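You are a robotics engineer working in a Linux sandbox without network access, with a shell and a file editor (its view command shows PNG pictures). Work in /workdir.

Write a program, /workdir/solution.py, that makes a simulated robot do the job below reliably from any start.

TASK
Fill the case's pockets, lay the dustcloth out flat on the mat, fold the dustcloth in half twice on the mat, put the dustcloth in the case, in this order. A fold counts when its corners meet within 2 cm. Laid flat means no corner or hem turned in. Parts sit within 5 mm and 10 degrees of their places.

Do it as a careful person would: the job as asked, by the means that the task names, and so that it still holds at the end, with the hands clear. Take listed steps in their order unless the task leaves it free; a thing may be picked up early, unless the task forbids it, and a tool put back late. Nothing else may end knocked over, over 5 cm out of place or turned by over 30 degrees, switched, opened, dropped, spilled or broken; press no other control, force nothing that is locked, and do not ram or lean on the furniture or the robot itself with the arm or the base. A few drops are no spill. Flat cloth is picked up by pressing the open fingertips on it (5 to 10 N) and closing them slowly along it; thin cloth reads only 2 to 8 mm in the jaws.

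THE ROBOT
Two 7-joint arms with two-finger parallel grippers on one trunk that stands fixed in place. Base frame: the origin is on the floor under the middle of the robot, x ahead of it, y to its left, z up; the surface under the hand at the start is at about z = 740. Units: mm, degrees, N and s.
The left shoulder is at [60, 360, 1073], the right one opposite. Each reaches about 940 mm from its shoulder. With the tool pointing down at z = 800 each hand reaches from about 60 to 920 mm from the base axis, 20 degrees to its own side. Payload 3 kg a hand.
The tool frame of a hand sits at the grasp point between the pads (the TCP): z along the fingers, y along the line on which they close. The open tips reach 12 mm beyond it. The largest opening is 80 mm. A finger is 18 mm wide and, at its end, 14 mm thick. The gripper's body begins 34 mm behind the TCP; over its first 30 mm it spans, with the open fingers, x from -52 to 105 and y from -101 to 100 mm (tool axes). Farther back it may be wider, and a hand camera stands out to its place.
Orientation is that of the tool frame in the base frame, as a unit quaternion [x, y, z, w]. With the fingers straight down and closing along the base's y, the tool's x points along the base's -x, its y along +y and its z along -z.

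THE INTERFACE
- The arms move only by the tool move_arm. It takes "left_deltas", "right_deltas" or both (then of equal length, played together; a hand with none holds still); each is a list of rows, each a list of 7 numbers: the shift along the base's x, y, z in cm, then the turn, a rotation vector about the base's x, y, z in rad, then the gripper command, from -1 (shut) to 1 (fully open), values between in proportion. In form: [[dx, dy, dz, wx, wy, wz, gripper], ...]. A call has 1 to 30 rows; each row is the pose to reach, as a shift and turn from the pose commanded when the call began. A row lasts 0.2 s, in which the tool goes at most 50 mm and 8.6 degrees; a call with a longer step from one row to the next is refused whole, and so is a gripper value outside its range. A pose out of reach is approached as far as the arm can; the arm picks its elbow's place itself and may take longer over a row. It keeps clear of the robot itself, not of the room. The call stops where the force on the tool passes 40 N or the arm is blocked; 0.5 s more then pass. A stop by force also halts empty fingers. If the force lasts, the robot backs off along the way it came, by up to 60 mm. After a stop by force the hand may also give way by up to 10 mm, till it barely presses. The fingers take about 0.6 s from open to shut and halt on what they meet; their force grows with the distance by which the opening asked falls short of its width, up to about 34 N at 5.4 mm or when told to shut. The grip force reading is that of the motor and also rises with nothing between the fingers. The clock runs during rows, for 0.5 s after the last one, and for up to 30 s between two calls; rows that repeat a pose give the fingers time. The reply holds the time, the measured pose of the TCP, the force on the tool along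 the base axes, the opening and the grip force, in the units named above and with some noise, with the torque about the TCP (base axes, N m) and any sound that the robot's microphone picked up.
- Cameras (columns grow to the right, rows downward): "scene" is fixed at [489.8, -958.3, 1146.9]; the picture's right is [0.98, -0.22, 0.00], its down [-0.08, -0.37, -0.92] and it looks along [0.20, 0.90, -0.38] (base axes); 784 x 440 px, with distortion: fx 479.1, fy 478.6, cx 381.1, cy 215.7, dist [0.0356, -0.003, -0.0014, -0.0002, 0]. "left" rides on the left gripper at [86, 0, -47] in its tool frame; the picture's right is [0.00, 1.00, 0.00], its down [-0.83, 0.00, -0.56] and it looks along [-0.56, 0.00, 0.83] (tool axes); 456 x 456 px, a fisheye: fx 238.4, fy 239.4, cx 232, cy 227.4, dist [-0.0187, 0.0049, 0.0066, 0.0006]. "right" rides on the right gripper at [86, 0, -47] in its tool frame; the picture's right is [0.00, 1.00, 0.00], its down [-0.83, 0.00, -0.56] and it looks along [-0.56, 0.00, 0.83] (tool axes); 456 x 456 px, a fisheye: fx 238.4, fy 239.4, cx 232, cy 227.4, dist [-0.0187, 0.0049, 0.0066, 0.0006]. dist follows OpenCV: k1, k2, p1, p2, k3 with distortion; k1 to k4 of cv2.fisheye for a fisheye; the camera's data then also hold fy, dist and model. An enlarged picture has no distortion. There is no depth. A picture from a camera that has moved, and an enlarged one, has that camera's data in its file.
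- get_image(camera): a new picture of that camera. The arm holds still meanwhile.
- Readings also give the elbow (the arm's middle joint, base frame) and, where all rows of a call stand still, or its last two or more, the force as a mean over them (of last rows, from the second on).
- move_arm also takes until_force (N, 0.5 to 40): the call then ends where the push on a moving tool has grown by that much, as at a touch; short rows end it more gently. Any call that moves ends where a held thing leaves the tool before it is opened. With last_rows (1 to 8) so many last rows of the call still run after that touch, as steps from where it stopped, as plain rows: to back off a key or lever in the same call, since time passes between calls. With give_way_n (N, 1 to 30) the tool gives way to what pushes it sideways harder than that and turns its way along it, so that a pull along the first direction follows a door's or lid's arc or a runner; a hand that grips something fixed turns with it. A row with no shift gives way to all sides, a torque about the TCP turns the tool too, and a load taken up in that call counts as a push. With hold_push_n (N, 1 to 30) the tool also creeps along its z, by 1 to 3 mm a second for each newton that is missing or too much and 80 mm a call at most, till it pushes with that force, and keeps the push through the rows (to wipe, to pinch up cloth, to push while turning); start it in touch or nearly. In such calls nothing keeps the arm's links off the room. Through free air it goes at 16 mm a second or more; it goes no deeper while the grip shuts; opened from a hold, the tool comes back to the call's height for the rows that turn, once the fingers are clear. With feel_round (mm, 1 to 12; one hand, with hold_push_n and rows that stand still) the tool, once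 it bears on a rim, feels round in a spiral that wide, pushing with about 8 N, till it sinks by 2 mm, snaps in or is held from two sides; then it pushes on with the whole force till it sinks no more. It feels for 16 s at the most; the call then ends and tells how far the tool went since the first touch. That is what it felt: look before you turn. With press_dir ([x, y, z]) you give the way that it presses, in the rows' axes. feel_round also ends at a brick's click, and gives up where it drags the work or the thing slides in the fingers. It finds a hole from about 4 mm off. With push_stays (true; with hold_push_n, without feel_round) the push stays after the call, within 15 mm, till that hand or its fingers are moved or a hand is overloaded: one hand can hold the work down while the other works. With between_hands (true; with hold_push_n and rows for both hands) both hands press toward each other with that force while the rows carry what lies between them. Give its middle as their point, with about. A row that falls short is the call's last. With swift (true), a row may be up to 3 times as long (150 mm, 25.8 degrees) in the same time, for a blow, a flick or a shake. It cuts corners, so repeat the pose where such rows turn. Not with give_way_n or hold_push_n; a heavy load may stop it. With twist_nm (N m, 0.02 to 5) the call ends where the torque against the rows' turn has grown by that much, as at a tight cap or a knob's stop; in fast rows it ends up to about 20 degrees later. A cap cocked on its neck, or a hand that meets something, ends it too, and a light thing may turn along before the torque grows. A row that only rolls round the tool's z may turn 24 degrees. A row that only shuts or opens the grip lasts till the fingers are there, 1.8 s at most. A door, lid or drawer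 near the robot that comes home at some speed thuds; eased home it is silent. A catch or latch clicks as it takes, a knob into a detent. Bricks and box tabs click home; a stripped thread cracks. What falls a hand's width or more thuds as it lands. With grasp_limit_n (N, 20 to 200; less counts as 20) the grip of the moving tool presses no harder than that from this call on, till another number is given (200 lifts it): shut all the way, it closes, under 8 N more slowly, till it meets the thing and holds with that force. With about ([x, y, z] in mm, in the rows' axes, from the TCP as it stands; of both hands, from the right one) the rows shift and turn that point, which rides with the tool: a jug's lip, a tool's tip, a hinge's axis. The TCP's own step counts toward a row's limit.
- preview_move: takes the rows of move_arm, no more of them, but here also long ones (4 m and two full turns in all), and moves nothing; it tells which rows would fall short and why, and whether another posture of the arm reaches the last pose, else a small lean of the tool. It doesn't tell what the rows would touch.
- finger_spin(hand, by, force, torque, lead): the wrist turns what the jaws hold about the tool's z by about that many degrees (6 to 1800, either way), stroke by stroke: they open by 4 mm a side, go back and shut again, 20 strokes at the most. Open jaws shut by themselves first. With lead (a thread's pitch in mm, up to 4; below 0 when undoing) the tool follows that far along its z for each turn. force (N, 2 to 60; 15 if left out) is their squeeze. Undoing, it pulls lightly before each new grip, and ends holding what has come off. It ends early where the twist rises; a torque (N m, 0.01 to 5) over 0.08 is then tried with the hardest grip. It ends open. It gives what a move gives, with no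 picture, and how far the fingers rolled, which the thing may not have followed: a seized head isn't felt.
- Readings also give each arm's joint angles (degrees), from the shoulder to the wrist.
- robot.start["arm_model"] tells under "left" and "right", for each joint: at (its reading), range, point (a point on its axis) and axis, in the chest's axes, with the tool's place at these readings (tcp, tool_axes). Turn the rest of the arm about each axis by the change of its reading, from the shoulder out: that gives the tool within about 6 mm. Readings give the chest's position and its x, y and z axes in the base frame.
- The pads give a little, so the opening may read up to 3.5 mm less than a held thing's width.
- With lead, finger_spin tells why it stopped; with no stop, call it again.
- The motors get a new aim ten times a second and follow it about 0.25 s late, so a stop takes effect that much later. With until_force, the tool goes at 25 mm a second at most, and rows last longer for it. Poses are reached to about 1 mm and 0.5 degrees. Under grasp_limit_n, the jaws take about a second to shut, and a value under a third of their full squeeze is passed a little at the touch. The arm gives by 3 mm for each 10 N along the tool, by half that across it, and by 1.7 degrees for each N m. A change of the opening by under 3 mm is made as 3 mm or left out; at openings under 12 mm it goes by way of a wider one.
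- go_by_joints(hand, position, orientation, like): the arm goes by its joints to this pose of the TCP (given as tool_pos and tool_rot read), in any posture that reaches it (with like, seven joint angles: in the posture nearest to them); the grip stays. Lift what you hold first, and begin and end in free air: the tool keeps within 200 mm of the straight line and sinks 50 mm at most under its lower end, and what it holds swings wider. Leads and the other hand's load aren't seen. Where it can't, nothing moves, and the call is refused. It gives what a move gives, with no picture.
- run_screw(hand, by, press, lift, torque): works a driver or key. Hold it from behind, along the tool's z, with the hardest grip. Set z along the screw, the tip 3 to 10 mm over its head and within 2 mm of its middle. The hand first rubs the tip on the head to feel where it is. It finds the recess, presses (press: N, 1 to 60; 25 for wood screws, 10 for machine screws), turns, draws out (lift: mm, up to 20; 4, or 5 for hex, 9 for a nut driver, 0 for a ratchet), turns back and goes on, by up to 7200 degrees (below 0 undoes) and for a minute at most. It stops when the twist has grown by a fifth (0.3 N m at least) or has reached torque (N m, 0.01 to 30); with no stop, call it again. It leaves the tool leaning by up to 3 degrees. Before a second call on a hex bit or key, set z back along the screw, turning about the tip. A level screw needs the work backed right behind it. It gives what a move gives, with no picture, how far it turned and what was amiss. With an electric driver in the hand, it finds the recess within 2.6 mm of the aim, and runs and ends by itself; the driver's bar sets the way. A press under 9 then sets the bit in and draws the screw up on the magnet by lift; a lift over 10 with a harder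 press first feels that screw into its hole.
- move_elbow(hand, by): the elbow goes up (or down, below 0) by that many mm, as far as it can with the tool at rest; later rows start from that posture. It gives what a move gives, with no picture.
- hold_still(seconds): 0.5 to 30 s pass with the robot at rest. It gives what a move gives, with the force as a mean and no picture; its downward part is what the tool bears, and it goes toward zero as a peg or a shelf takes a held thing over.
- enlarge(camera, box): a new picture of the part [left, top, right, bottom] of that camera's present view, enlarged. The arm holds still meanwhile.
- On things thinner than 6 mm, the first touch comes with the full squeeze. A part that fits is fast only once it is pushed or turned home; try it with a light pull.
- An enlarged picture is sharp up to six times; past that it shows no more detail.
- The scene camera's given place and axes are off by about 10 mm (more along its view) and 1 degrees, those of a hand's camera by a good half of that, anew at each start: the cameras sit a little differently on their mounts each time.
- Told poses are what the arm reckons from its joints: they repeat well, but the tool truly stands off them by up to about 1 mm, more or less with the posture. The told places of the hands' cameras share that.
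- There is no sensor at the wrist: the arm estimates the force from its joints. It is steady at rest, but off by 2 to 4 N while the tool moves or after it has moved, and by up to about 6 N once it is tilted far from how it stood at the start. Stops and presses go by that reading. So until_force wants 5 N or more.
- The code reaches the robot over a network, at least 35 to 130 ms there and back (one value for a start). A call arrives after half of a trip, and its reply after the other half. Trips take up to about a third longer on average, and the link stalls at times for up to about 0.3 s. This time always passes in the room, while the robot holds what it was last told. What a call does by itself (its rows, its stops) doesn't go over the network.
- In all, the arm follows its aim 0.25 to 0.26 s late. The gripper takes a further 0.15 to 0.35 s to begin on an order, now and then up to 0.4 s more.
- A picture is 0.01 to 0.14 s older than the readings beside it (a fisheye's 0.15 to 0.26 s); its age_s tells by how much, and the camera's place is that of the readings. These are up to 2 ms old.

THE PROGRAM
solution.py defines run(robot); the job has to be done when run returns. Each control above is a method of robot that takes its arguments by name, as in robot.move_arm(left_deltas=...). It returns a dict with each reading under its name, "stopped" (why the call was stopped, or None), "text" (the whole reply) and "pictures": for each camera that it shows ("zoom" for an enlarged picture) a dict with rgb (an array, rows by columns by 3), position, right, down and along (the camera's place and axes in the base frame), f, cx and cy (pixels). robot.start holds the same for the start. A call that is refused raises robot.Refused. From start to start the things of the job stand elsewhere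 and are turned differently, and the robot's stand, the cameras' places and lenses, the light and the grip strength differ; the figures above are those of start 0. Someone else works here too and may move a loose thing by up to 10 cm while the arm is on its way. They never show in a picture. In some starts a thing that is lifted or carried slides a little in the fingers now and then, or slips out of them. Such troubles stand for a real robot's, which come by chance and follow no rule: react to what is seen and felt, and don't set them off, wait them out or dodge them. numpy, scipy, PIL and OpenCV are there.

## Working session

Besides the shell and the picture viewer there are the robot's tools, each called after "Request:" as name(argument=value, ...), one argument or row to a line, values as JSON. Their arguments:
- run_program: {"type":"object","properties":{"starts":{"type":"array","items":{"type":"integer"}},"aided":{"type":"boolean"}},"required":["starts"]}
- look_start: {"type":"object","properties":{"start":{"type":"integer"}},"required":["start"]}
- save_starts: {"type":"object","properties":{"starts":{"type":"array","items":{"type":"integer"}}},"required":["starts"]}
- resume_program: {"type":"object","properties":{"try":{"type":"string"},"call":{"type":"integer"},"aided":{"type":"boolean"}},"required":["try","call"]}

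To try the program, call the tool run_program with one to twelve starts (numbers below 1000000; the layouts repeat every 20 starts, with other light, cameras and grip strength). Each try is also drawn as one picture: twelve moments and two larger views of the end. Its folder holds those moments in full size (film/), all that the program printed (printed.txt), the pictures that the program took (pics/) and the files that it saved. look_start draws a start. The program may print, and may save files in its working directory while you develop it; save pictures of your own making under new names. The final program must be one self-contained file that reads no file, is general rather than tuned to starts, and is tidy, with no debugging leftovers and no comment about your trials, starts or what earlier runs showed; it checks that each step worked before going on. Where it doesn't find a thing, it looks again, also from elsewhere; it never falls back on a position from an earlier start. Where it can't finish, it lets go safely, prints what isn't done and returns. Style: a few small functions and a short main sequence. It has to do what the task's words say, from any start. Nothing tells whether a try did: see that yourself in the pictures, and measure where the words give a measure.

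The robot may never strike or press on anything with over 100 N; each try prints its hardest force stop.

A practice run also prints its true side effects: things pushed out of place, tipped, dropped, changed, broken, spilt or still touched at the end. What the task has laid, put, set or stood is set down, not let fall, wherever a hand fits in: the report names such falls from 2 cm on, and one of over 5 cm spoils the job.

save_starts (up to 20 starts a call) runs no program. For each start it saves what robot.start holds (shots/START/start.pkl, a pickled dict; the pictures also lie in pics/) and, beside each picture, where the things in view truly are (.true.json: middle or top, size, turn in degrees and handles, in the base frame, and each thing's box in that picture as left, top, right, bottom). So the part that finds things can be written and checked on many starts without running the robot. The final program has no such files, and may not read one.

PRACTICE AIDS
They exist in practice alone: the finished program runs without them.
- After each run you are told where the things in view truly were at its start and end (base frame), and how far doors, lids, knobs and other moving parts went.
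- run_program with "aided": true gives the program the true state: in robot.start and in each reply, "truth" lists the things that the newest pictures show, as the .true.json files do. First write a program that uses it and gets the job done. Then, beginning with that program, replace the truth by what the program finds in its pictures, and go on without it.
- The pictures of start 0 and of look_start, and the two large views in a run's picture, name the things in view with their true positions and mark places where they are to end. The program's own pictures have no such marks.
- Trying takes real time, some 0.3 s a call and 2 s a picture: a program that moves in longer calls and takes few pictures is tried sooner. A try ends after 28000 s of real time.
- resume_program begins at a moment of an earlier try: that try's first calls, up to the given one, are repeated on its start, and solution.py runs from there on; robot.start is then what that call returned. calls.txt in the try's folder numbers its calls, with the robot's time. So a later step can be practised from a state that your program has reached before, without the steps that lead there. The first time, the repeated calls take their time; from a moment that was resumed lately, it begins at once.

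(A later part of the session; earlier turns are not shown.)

View /tmp/a.png

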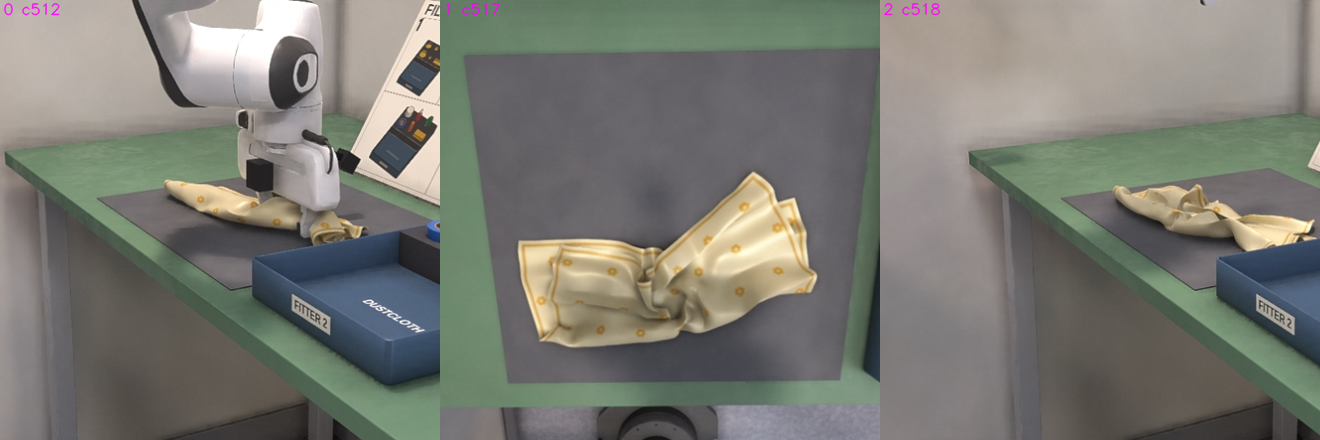

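```bash
cd /workdir; ls; wc -l dev/src/*.py dev/*.py
```

```text
dev
pics
runs
shots
solution.py
start0
   348 dev/src/10_core.py
   184 dev/src/20_things.py
   101 dev/src/30_bench.py
   243 dev/src/40_parts.py
    11 dev/build.py
    72 dev/cam.py
    72 dev/debug.py
    50 dev/lib.py
    10 dev/multi.py
    16 dev/plan.py
    17 dev/sheet.py
   886 dev/sol.py
    12 dev/x1.py
    10 dev/x2.py
   117 dev/x3.py
    99 dev/xp.py
  2248 total
```

```bash
cd /workdir; cat dev/src/10_core.py
```

```text
"""Fill the kit case's pockets, spread the dustcloth, fold it twice and stow it in the case.

Lengths are in mm and angles in degrees, in the robot's base frame. A hand's attitude is (facing, lean, roll):
the compass direction of its camera side, how far the fingers lean that way, and their sideways lean.
"""
from dataclasses import dataclass
from functools import cached_property

import cv2
import numpy as np
from scipy.optimize import least_squares
from scipy.spatial.transform import Rotation

UP = np.array([0.0, 0.0, 1.0])
LENS = np.array([86.0, 0.0, -47.0])
CAMERA_AXES = np.array([[0, 1, 0], [-0.8275, 0, -0.5615], [-0.5615, 0, 0.8275]])
GAZE = np.array([-0.37, 0.0, 0.93])
FULL_OPENING = 80.0


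class Trouble(Exception):
    """A step has failed in a way that the program cannot mend."""


class Mishap(Exception):
    """Something has slipped or was not where it seemed, so that the step has to be taken up anew."""


# ---------------------------------------------------------------- geometry

def vec(*parts):
    return np.hstack(parts).astype(float)


def norm(v):
    return np.linalg.norm(v, axis=-1)


def unit(v):
    return v / np.maximum(norm(v), 1e-9)[..., None]


def heading(angle):
    return np.stack([np.cos(np.radians(angle)), np.sin(np.radians(angle)), np.zeros_like(angle)], -1)


def bearing(v):
    return np.degrees(np.arctan2(v[..., 1], v[..., 0]))


def wrap(angle, period=360):
    return (angle + period / 2) % period - period / 2


def turn(yaw, pitch=0.0, roll=0.0):
    return Rotation.from_euler("ZYX", [yaw, pitch, roll], degrees=True)


def tool_turn(attitude):
    return Rotation.from_euler("ZXY", [attitude[0], attitude[2], -attitude[1]], degrees=True) * turn(0, 0, 180)


def attitude_of(rot):
    facing, roll, pitch = (rot * turn(0, 0, 180)).as_euler("ZXY", degrees=True)
    return vec(facing, -pitch, roll)


def lattice(xs, ys, zs):
    return np.stack(np.meshgrid(xs, ys, zs, indexing="ij"), -1).reshape(-1, 3).astype(float)


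def disc(radius):
    return cv2.getStructuringElement(cv2.MORPH_ELLIPSE, (2 * radius + 1, 2 * radius + 1))


def filled_hull(shape, px):
    hull = cv2.convexHull(np.round(np.clip(px, -1e4, 1e4) * 16).astype(np.int32))
    return cv2.fillConvexPoly(np.zeros(shape[:2], np.uint8), hull, 1, shift=4) > 0


def grown(mask, radius):
    """The mask widened by so many pixels, or narrowed if below zero."""
    return (cv2.dilate if radius > 0 else cv2.erode)(mask.astype(np.uint8), disc(abs(int(radius)))) > 0


def block(x, y, z):
    """The corners of a box of this size that stands on the origin."""
    return lattice([-x / 2, x / 2], [-y / 2, y / 2], [0, z])


def rings(*levels, sides=36):
    """Points on circles about the z axis, each given as (radius, height)."""
    return np.vstack([radius * heading(np.arange(sides) * 360 / sides) + z * UP for radius, z in levels])


@dataclass
class Pose:
    at: np.ndarray
    rot: Rotation

    def __call__(self, points):
        return np.asarray(points) @ self.rot.as_matrix().T + self.at

    def __mul__(self, other):
        return Pose(self(other.at), self.rot * other.rot)

    def inverse(self):
        return Pose(-self.rot.inv().apply(self.at), self.rot.inv())

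    @property
    def yaw(self):
        return bearing(self.rot.apply([1, 0, 0]))


class Plan:
    """A level raster about a point, for pictures and heights as seen from straight above."""

    def __init__(self, centre, half_x, half_y, cell):
        self.origin, self.cell = vec(centre[0] + half_x, centre[1] + half_y, centre[2]), cell
        self.shape = int(2 * half_x / cell), int(2 * half_y / cell)

    def world(self, px):
        px = np.asarray(px, float)
        return self.origin - self.cell * np.stack([px[..., 1], px[..., 0], 0 * px[..., 0]], -1)

    def pixels(self, points):
        return (self.origin - np.asarray(points))[..., 1::-1] / self.cell

    @cached_property
    def points(self):
        return self.world(np.dstack(np.indices(self.shape)[::-1]))

    def footprint(self, points):
        return filled_hull(self.shape, self.pixels(points))


# ---------------------------------------------------------------- cameras

class View:
    """A picture with its camera; mount is the camera's true offset (shift, rotation vector) from its told place."""

    def __init__(self, picture, mount, grey=(1, 1, 1)):
        self.rgb, self.grey = np.ascontiguousarray(picture["rgb"]), np.float32(grey)
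        self.focal = vec(picture["f"], picture.get("fy", picture["f"]))
        self.centre = vec(picture["cx"], picture["cy"])
        self.dist = np.array(picture["dist"], float) if picture.get("model") == "fisheye" else None
        axes = np.array([picture["right"], picture["down"], picture["along"]], float).T
        self.told = Pose(vec(picture["position"]), Rotation.from_matrix(axes))
        self.remount(mount)

    def remount(self, mount):
        pose = self.told * Pose(mount[:3], Rotation.from_rotvec(mount[3:]))
        self.at, self.axes = pose.at, pose.rot.as_matrix()

    def pixels(self, points):
        seen = (np.asarray(points, float) - self.at) @ self.axes
        across, depth = seen[..., :2], seen[..., 2]
        if self.dist is None:
            return across / np.maximum(depth, 1e-3)[..., None] * self.focal + self.centre
        angle = np.minimum(np.arctan2(norm(across), depth), 1.4)
        radius = angle * np.polyval(vec(self.dist[::-1], 1), angle ** 2)
        return unit(across) * radius[..., None] * self.focal + self.centre

    def own_rays(self, px):
        flat = ((np.asarray(px, float) - self.centre) / self.focal).reshape(-1, 1, 2)
        if self.dist is not None:
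            flat = cv2.fisheye.undistortPoints(flat, np.eye(3), self.dist)
        return unit(np.c_[flat.reshape(-1, 2), np.ones(len(flat))])

    def rays(self, px):
        return self.own_rays(px) @ self.axes.T

    def on_level(self, px, z):
        rays = self.rays(px)
        return self.at + rays * ((z - self.at[2]) / np.minimum(rays[:, 2:], -1e-3))

    def sample(self, points, image=None):
        px = self.pixels(points).astype(np.float32)
        return cv2.remap(self.rgb if image is None else image, px[..., 0], px[..., 1], cv2.INTER_LINEAR)

    def colours(self, plan=None, blur=0.8):
        """White-balanced hue, saturation and brightness (the median being 1) of the picture or of its plan."""
        rgb = cv2.GaussianBlur(self.rgb / self.grey, (0, 0), blur)
        hue, saturation, value = cv2.split(cv2.cvtColor(self.sample(plan.points, rgb) if plan else rgb, cv2.COLOR_RGB2HSV))
        return hue, saturation, value / np.median(value[value > 0])

    def clear(self, points):
        """Which points are in the picture and not behind the camera's own hand, if that is open."""
        ray = unit((np.asarray(points, float) - self.at) @ self.axes)
        px = self.pixels(points)
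        down = np.degrees(np.arctan2(ray[..., 1], ray[..., 2]))
        inside = np.all((px > 2) & (px < vec(self.rgb.shape[1::-1]) - 3), -1)
        return inside & (ray[..., 2] > 0.57) & ((down < 9) | ((down < 31) & (np.abs(ray[..., 0]) < 0.23)))


def fit_mount(views, plan):
    """The camera offset that makes rays to the same features meet best, or None if too few features match."""
    sift, found = cv2.SIFT_create(contrastThreshold=0.015, enable_precise_upscale=True), []
    for view in views:
        grey = cv2.cvtColor(view.sample(plan.points), cv2.COLOR_RGB2GRAY)
        keys, codes = sift.detectAndCompute(grey, cv2.erode(view.clear(plan.points).astype(np.uint8), disc(4)))
        if len(keys) > 1:
            places = plan.world([key.pt for key in keys])
            found.append((view, view.own_rays(view.pixels(places)), places, codes))
    pairs = []
    for i, (one, rays, places, codes) in enumerate(found):
        for other, other_rays, other_places, other_codes in found[:i]:
            same = [(a.queryIdx, a.trainIdx) for a, b in cv2.BFMatcher().knnMatch(codes, other_codes, k=2)
                    if a.distance < 0.75 * b.distance and norm(places[a.queryIdx] - other_places[a.trainIdx]) < 60]
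            if same:
                pairs.append((one, rays[np.array(same)[:, 0]], other, other_rays[np.array(same)[:, 1]]))

    def gaps(mount):
        for view in views:
            view.remount(mount)
        normals = [np.cross(a @ one.axes.T, b @ other.axes.T) for one, a, other, b in pairs]
        return vec(*[n @ (pair[0].at - pair[2].at) / np.maximum(norm(n), 0.02) for n, pair in zip(normals, pairs)],
                   mount / [20, 20, 20, 0.04, 0.04, 0.04])

    mount = np.zeros(6)
    for scale in (3, 1, 0.4):
        mount = least_squares(gaps, mount, loss="cauchy", f_scale=scale, x_scale=[1, 1, 1, .005, .005, .005]).x
    return mount if np.sum(np.abs(gaps(mount)) < 1) > 60 else None


# ---------------------------------------------------------------- arms

class Hand:
    """One arm with its gripper and camera. A waypoint is (x, y, z, facing, lean, roll, opening)."""

    def __init__(self, rig, name, side):
        self.rig, self.name, self.side = rig, name, side
        self.shoulder = vec(rig.readings["chest position"]) + [60, 360 * side, 0]
        self.opening, self.mount, self.grey = FULL_OPENING, np.zeros(6), np.ones(3)

    def reading(self, what):
        return np.array(self.rig.readings[f"{self.name}_{what}"], float)

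    @property
    def pose(self):
        return Pose(self.reading("tool_pos"), Rotation.from_quat(self.reading("tool_rot")))

    @property
    def here(self):
        return self.waypoint(self.pose.at, attitude_of(self.pose.rot))

    def wrist_middle(self, at):
        """The facing at which the last joint is in the middle of its range."""
        return bearing(vec(at) - self.shoulder) + 135 * self.side

    def waypoint(self, at, attitude, opening=None):
        middle = self.wrist_middle(at)
        return vec(at, middle + wrap(attitude[0] - middle), attitude[1:], self.opening if opening is None else opening)

    def overreach(self, at, attitude):
        """By how much the wrist would be farther from the shoulder than a nearly straight arm allows."""
        along = tool_turn(attitude).apply(UP)
        flange = at - 207 * along - self.shoulder
        return np.hypot(flange @ along, norm(np.cross(flange, along)) - 88) - 700

    def reaches(self, at, attitude):
        return self.overreach(at, attitude) < 0 and abs(wrap(attitude[0] - self.wrist_middle(at))) < 155

    def drawn_in(self, waypoint):
        """The waypoint, brought level toward the shoulder if it lies beyond the arm's length."""
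        for _ in range(3):
            excess = max(self.overreach(waypoint[:3], waypoint[3:6]) - 6, 0)
            waypoint = vec(waypoint[:2] - excess * unit(waypoint[:2] - self.shoulder[:2]), waypoint[2:])
        return waypoint

    def is_at(self, waypoint):
        askew = (tool_turn(waypoint[3:6]) * self.pose.rot.inv()).magnitude()
        return norm(self.pose.at - waypoint[:3]) < 8 and np.degrees(askew) < 3

    def toward(self, at=None, attitude=None, opening=None):
        here = self.here
        return self.waypoint(here[:3] if at is None else at, here[3:6] if attitude is None else attitude, opening)

    def go(self, at=None, attitude=None, opening=None, **options):
        return self.rig.move({self: [self.toward(at, attitude, opening)]}, **options)

    def gazing(self, target, distance, attitude):
        """The waypoint from which the camera sees the target well clear of the fingers."""
        return self.waypoint(target - tool_turn(attitude).apply(LENS + distance * GAZE), attitude)

    def look(self, around=None):
        """A picture from the hand at rest: the whole view, or the part that holds the given points, enlarged."""
        if not self.rig.rested:
            self.rig.rest(0.5)
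        if around is None:
            picture = self.rig.robot.get_image(camera=self.name)["pictures"][self.name]
        else:
            lens = self.rig.robot.start["pictures"][self.name]
            axes = self.pose.rot * Rotation.from_matrix(CAMERA_AXES.T)
            px = View({**lens, "position": self.pose(LENS), **dict(zip(("right", "down", "along"), axes.as_matrix().T))},
                      self.mount).pixels(around)
            side = min(lens["rgb"].shape[:2])
            half = np.clip(np.ptp(px, axis=0).max() / 2, 40, side / 2)
            middle = np.clip((px.min(0) + px.max(0)) / 2, half, side - half)
            box = [int(edge) for edge in vec(middle - half, middle + half)]
            picture = self.rig.robot.enlarge(camera=self.name, box=box)["pictures"]["zoom"]
        return View(picture, self.mount, self.grey)


class Rig:
    """The robot with its latest readings."""

    def __init__(self, robot):
        self.robot, self.readings, self.rested = robot, robot.start, False
        self.left, self.right = Hand(self, "left", 1), Hand(self, "right", -1)
        self.hands = self.left, self.right

    def rest(self, seconds):
        self.readings, self.rested = self.robot.hold_still(seconds=seconds), True

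    def play(self, rows, **options):
        """Runs the hands through their waypoints, one a row; tells whether they got through without the touch asked for."""
        deltas = {}
        for hand, points in rows.items():
            pose = hand.pose
            deltas[hand.name + "_deltas"] = [
                vec((p[:3] - pose.at) / 10, (tool_turn(p[3:6]) * pose.rot.inv()).as_rotvec(),
                    np.clip(2 * p[6] / FULL_OPENING - 1, -1, 1)).tolist() for p in points]
            hand.opening = points[-1][6]
        try:
            self.readings, self.rested = self.robot.move_arm(**deltas, **options), False
        except self.robot.Refused as refusal:
            raise Mishap(refusal) from refusal
        stop = self.readings["stopped"]
        if stop and ("left the tool" in stop or "its limit" in stop or not options.keys() & {"until_force", "feel_round"}):
            raise Mishap(stop)
        return not stop

    def move(self, paths, speed=40.0, spin=6.5, **options):
        """Moves the hands together along paths with equally many waypoints, at speed mm and spin degrees a row."""
        corners = np.array([[hand.here, *path] for hand, path in paths.items()]).swapaxes(0, 1)
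        rows = []
        for start, end in zip(corners, corners[1:]):
            way = end - start
            swing = np.hypot(np.abs(way[:, 3]) + np.abs(way[:, 5]), way[:, 4])
            count = int(np.ceil(max(norm(way[:, :3]).max() / speed, swing.max() / spin, 1)))
            rows += [[hand.drawn_in(w) for hand, w in zip(paths, start + way * k / count)] for k in range(1, count + 1)]
        for chunk in np.array_split(np.array(rows), -(-len(rows) // 30)):
            if not self.play(dict(zip(paths, chunk.swapaxes(0, 1))), **options):
                return False
            if "hold_push_n" not in options and not all(hand.is_at(w) for hand, w in zip(paths, chunk[-1])):
                raise Mishap("a pose was out of reach")
        return True
```

```bash
cd /workdir; cat dev/src/20_things.py dev/src/30_bench.py
```

```text
# ---------------------------------------------------------------- the things and how they look

TABLE_Z = 740.0
MAT_SIZE, MAT_THICKNESS = (360, 420), 2.0
CASE_SIZE, POCKET_DEPTH = (350, 250, 46), 14.0
BAY_MIDDLE, BAY_SIZE = vec(-74, 0, 4), (192, 240)


def tinted(middle, spread, least_saturation):
    """A test for a hue; a strictness above 1 asks for more saturation."""
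    return lambda hue, saturation, value, strictness=1: (
        (np.abs(wrap(hue - middle)) < spread) & (saturation > least_saturation * strictness))


def white(hue, saturation, value, strictness=1):
    return (saturation < 0.22) & (value > 0.5 + 0.8 * strictness)


table_green = tinted(130, 45, 0.11)
case_blue = tinted(212, 25, 0.2)
pocket_yellow = tinted(44, 24, 0.3)
STRICTNESS = 1, 1.35, 1.8


@dataclass(eq=False)
class Part:
    """A part as it stands in its pocket, from the middle of its foot: shape has the colour, rest has not."""
    name: str
    colour: object
    shape: np.ndarray
    grip_height: float
    pocket_at: tuple
    pocket: np.ndarray
    rest: np.ndarray = None

    @property
    def body(self):
        return self.shape if self.rest is None else np.vstack([self.shape, self.rest])

    @property
    def is_round(self):
        return len(self.pocket) > 8


BOTTLE = Part("thread lock bottle", tinted(0, 13, 0.3), rings((13, 0), (13, 48)), 46,
              (143, 12), rings((14.5, 0)), rings((6, 58), (2, 80)))
POT = Part("grease pot", white, rings((23, 40), (22, 42)), 33, (137, 85), rings((24.5, 0)), rings((22, 0)))
DRIVER = Part("short screwdriver", tinted(133, 25, 0.27),
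              turn(30).apply(rings((11, 35), (16.5, 43), (16.5, 82), (11, 90), sides=6)), 70,
              (140.5, -70), rings((4, 0)), rings((1, 0), (2.7, 5)))
WAX = Part("wax stick", tinted(21, 11, 0.35), rings((10.5, 0), (10.5, 61), (9.5, 62)), 50, (62, 6), rings((12, 0)))
BOX = Part("bit box", tinted(49, 16, 0.28), np.vstack([block(34, 67, 26), block(31, 70, 26), block(31, 67, 28)]), 25,
           (62, -71.5), block(37, 73, 0))
TAPE = Part("tape roll", tinted(220, 18, 0.24), rings((27, 0), (27, 25)), 23, (62, 78.5), rings((28.5, 0)))
PARTS = BOTTLE, POT, DRIVER, BOX, WAX, TAPE
COMPASS = heading(np.arange(0, 360, 10))


def blobs(mask, least=20):
    outlines, _ = cv2.findContours(cv2.morphologyEx(mask.astype(np.uint8), cv2.MORPH_OPEN, disc(1)),
                                   cv2.RETR_EXTERNAL, cv2.CHAIN_APPROX_NONE)
    return [outline[:, 0] for outline in outlines if cv2.contourArea(outline) > least]


def reach_gaps(view, points, outline, level):
    """By how much the points' silhouette reaches beyond an outline on that level, in each compass direction."""
    shadow = view.at + (points - view.at) * ((level - view.at[2]) / (points[:, 2:] - view.at[2]))
    return (shadow @ COMPASS.T).max(0) - (outline @ COMPASS.T).max(0)


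def fit_silhouette(view, shape, guess, outline_px):
    """Slides and turns a shape about the vertical till its silhouette fits an outline. Gives its pose and the misfit."""
    middle = guess(shape.mean(0))
    outline = view.on_level(outline_px, middle[2])
    start = (outline.min(0) + outline.max(0)) / 2

    def moved(x):
        return Pose(start + vec(x[:2], 0), turn(x[2])) * Pose(guess.at - middle, guess.rot)

    def gaps(x):
        return reach_gaps(view, moved(x)(shape), outline, middle[2]) + x[3]

    fit = np.zeros(4)
    for scale in (3, 0.6):
        fit = least_squares(lambda x: vec(gaps(x), x[2] / 60, 3 * x[3]), fit, loss="cauchy", f_scale=scale,
                            x_scale=[1, 1, 3, 1], max_nfev=25).x
    return moved(fit), np.abs(gaps(fit)).mean() + abs(fit[3]) / 3


def stances(part, z, long_way):
    """The poses in which a part may rest on a level, given the bearing of its silhouette's long side."""
    rots = [] if part is DRIVER else [turn(long_way + 90)]
    if part in (BOTTLE, DRIVER, WAX):
        rots.append(turn(long_way, 90))
    return [Pose((z - rot.apply(part.body)[:, 2].min()) * UP, rot) for rot in rots]


def is_upright(pose):
    return pose.rot.apply(UP)[2] > 0.7


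def tip_first(view, part, pose):
    """The pose of a lying part, turned end for end if its bright tip shows at the other end."""
    middle, tip = part.shape.mean(0), part.rest.mean(0)
    other = pose * Pose(2 * middle, turn(0, 0, 180))
    line = np.linspace(0.75 * tip + 0.25 * middle, tip, 12)[None]
    return max(pose, other, key=lambda p: view.sample(p(line)).min(-1).mean())


def find_part(view, part, z, near=None, hidden=False):
    """The pose of the part, resting at height z, that best fits a blob of its colour, or None."""
    colours, fits = view.colours(), []
    for strictness in STRICTNESS:
        for outline in blobs(part.colour(*colours, strictness) & ~np.asarray(hidden)):
            middle, sides, angle = cv2.minAreaRect(np.float32(view.on_level(outline, z + 20)[:, :2]))
            if 15 < min(sides) and max(sides) < 130 and (near is None or norm(near[:2] - middle) < 40):
                for stance in stances(part, z, angle + 90 * (sides[1] > sides[0])):
                    pose, misfit = fit_silhouette(view, part.shape, stance, outline)
                    fits.append((misfit + 0.5 * (not is_upright(pose) and part is not DRIVER), pose))
    misfit, pose = min(fits, key=lambda fit: fit[0], default=(np.inf, None))
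    say("find", part.name, len(fits), misfit, pose and pose.at, pose and pose.yaw)
    if misfit > 2.2:
        return None
    return pose if part.rest is None or is_upright(pose) else tip_first(view, part, pose)


def find_pocket(view, part, expected):
    """The pose of the part's empty pocket, if the view shows it near the expected one."""
    hue, saturation, value = view.colours()
    yellow_rim = Pose(expected.at - (part is POT) * POCKET_DEPTH * UP, expected.rot)
    fits = [fit_silhouette(view, part.pocket, yellow_rim, outline) for strictness in STRICTNESS
            for outline in blobs(pocket_yellow(hue, saturation, value, strictness) | (part is DRIVER) & (value < 0.5))
            if norm(view.on_level(outline, expected.at[2]).mean(0) - expected.at) < 20]
    pose, misfit = min(fits, key=lambda fit: fit[1], default=(None, np.inf))
    say("pocket", part.name, len(fits), misfit, pose and pose.at, pose and pose.yaw, "expected", expected.at)
    if misfit > 1.2:
        return None
    return Pose(vec(pose.at[:2], expected.at[2]), expected.rot if part.is_round else pose.rot)


def match_pattern(plan, evidence, pattern, yaws):
    """The pose on a plan that best lays a pattern over the evidence, both being lists of signed images, and its score."""
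    best = -np.inf, None
    for yaw in yaws:
        patch = Plan(vec(0, 0, 0), 300, 300, plan.cell)
        score = sum(cv2.filter2D(np.float32(image), -1, np.float32(kernel / np.abs(kernel).sum()), borderType=cv2.BORDER_CONSTANT)
                    for image, kernel in zip(evidence, pattern(patch, turn(yaw))))
        _, top, _, px = cv2.minMaxLoc(score)
        best = max(best, (top / len(evidence), Pose(plan.world(px), turn(yaw))), key=lambda item: item[0])
    return best[::-1]


def signed(view, plan, colour):
    """+1 where the plan has the colour, -1 where it has not, 0 where it isn't seen."""
    return (2.0 * colour(*view.colours(plan)) - 1) * view.clear(plan.points)


def with_rim(mask, width):
    return grown(mask, -1) * 1.0 - (grown(mask, width) & ~grown(mask, 1))


def find_mat(view):
    def pattern(patch, rot):
        inside = patch.footprint(rot.apply(block(*MAT_SIZE, 0)))
        return [-with_rim(inside, 6) * ~grown(inside, -10)]

    plan = Plan(vec(760, 0, TABLE_Z + MAT_THICKNESS), 420, 700, 3)
    pose, score = match_pattern(plan, [signed(view, plan, table_green)], pattern, np.arange(-20, 21, 2))
    return pose if score > 0.45 else None


def find_case(view):
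    """The case's pose, with the origin in the middle of its underside."""
    def pattern(patch, rot):
        pockets = np.any([patch.footprint(rot.apply(part.pocket + vec(part.pocket_at, 0))) for part in PARTS], 0)
        outside = patch.footprint(rot.apply(block(*CASE_SIZE)))
        bay = patch.footprint(rot.apply(block(*BAY_SIZE, 0) + BAY_MIDDLE))
        return with_rim(pockets, 4), with_rim(bay, 8) * ~grown(bay, -10), -with_rim(outside, 5) * ~grown(outside, -6)

    plan = Plan(vec(760, -100, TABLE_Z + CASE_SIZE[2]), 420, 700, 2.5)
    evidence = [signed(view, plan, colour) for colour in (pocket_yellow, case_blue, table_green)]
    pose, score = match_pattern(plan, evidence, pattern, np.arange(-40, 41, 4))
    pose, score = match_pattern(plan, evidence, pattern, pose.yaw + np.arange(-3, 4))
    return Pose(pose.at - CASE_SIZE[2] * UP, pose.rot) if score > 0.35 else None
# ---------------------------------------------------------------- the bench

def hand_points(opening):
    """Points on the outside of a hand, in its tool frame."""
    fingers = [lattice([-9, 0, 9], [side * (opening / 2 + out)], [z])
               for side in (1, -1) for out, z in ((0, 12), (7, 12), (14, 12), (14, -8), (21, -20), (28, -30))]
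    across = np.linspace(-100, 100, 26)
    return np.vstack([*fingers, lattice([-22, -11, 0, 11, 22], across, [-34]), lattice([-32, 32], across, [-60, -80, -100]),
                      lattice([-52, -40], [-16, 0, 16], [-35, -55, -78]), lattice([70, 88, 105], [-15, 0, 15], [-34, -50]),
                      rings((45, -110), (45, -150), (50, -200)), rings((45, -110), sides=12) - [45, 45, 0]])


class Bench:
    """Where things were last seen."""

    plan = Plan(vec(780, 0, TABLE_Z), 390, 780, 3)

    def __init__(self, rig):
        self.rig, self.mat, self.case, self.parts = rig, None, None, {}
        self.cloth = np.zeros(self.plan.shape, bool)

    @property
    def foam_z(self):
        return self.case.at[2] + CASE_SIZE[2]

    def pocket(self, part):
        return self.case * Pose(vec(part.pocket_at, CASE_SIZE[2]), turn(0))

    def heights(self, margin, without=None):
        """The lowest level at which a hand keeps a margin from everything, over the whole plan."""
        heights = np.full(self.plan.shape, self.mat.at[2] + 1)
        leaflet = self.mat.at[2] + 1.3 * (self.plan.points[..., 0] - self.mat.at[0] - MAT_SIZE[0] / 2 - 15)
        case, bay = (self.plan.footprint(self.case(box)) for box in (block(*CASE_SIZE), block(*BAY_SIZE, 0) + BAY_MIDDLE))
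        tops = [(case, self.case(BAY_MIDDLE)[2] + 1), (case & ~bay, self.foam_z + 1.5), (self.cloth, TABLE_Z + 65)]
        for part, pose in self.parts.items():
            if part is not without:
                tops.append((self.plan.footprint(pose(part.body)), pose(part.body)[:, 2].max() + margin * 0.7))
        for footprint, top in tops:
            heights = np.maximum(heights, top * grown(footprint, margin / self.plan.cell))
        return np.maximum(heights, leaflet)

    def overlap(self, heights, points):
        """By how much the points would have to rise to be clear of the heights."""
        px = np.clip(np.round(self.plan.pixels(points)).astype(int), 0, np.array(self.plan.shape[::-1]) - 1)
        return (heights[px[:, 1], px[:, 0]] - points[:, 2]).max()

    def travel(self, hand, goal, load=np.zeros((0, 3)), without=None):
        """Takes a hand and its load up, across and down to a waypoint, or as far down as is clear."""
        heights, points = self.heights(15, without), np.vstack([hand_points(max(hand.reading("width"), goal[6])), load])
        way = np.linspace(hand.here, goal, 25)
        floors = [w[2] + 10 + self.overlap(heights, Pose(w[:3], tool_turn(w[3:6]))(points)) for w in way]
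        start, end = way[0].copy(), goal.copy()
        start[2], end[2] = np.maximum([start[2], end[2]], max(floors))
        start[6], goal = hand.opening, vec(goal[:2], max(goal[2], floors[-1]), goal[3:])
        return self.rig.move({hand: [start, end, goal]})


def parking(hand):
    return hand.waypoint(vec(450, 330 * hand.side, 1080), (180, 0, 0), FULL_OPENING)


def first_look(bench):
    """Finds the mat and the case, and from the mat's grey the colour cast of each camera."""
    rig = bench.rig
    rig.move({hand: [hand.toward(vec(hand.pose.at[:2], max(hand.pose.at[2], 1000)), opening=FULL_OPENING)] for hand in rig.hands})
    for x, shift, z in ((600, 0, 1100), (620, -120, 1150), (620, 120, 1150), (540, 0, 1200)):
        rig.move({hand: [hand.waypoint(vec(x, 230 * hand.side + shift, z), (180, 0, 0))] for hand in rig.hands})
        views = {hand: hand.look() for hand in rig.hands}
        bench.mat = find_mat(views[rig.right]) or find_mat(views[rig.left])
        if bench.mat:
            spots = bench.mat(lattice(range(-150, 150, 5), range(-180, 180, 5), [0]))
            for hand, view in views.items():
                hand.grey = view.grey = np.median(view.sample(spots[None])[0][view.clear(spots)], 0).astype(np.float32)
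            bench.case = find_case(views[rig.right])
            if bench.case:
                return
    raise Trouble("the mat and the case were not found")


def calibrate(bench):
    """Measures how the hand cameras sit, from views of the bench at several places and attitudes."""
    rig, middle = bench.rig, bench.mat.at + 20 * UP
    views = {hand: [] for hand in rig.hands}
    for distance in (250, 290):
        for x, y, facing, lean in ((20, -110, 180, 0), (20, 110, 180, 0), (-90, 0, 180, 10), (0, 0, 90, -12),
                                   (-90, 0, 80, 30), (30, 110, 10, 5), (30, -110, 10, 5), (70, 0, 10, 38)):
            rig.move({hand: [hand.gazing(middle + [x, y + 290 * hand.side, 0], distance, (facing * hand.side, lean, 0))]
                      for hand in rig.hands})
            for hand in rig.hands:
                views[hand].append(hand.look())
        mounts = [fit_mount(views[hand], Plan(middle + [80, 290 * hand.side, 0], 340, 400, 1.0)) for hand in rig.hands]
        say("mounts", *[m if m is None else vec(m[:3], np.degrees(m[3:]) * 10) for m in mounts])
        if all(mount is not None for mount in mounts):
            rig.left.mount, rig.right.mount = mounts
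            return views
    raise Trouble("the hand cameras could not be calibrated")


def survey(bench, hand, target, distance=350):
    bench.travel(hand, hand.gazing(target, distance, (10 * hand.side, 12, 0)))
    return hand.look()
```

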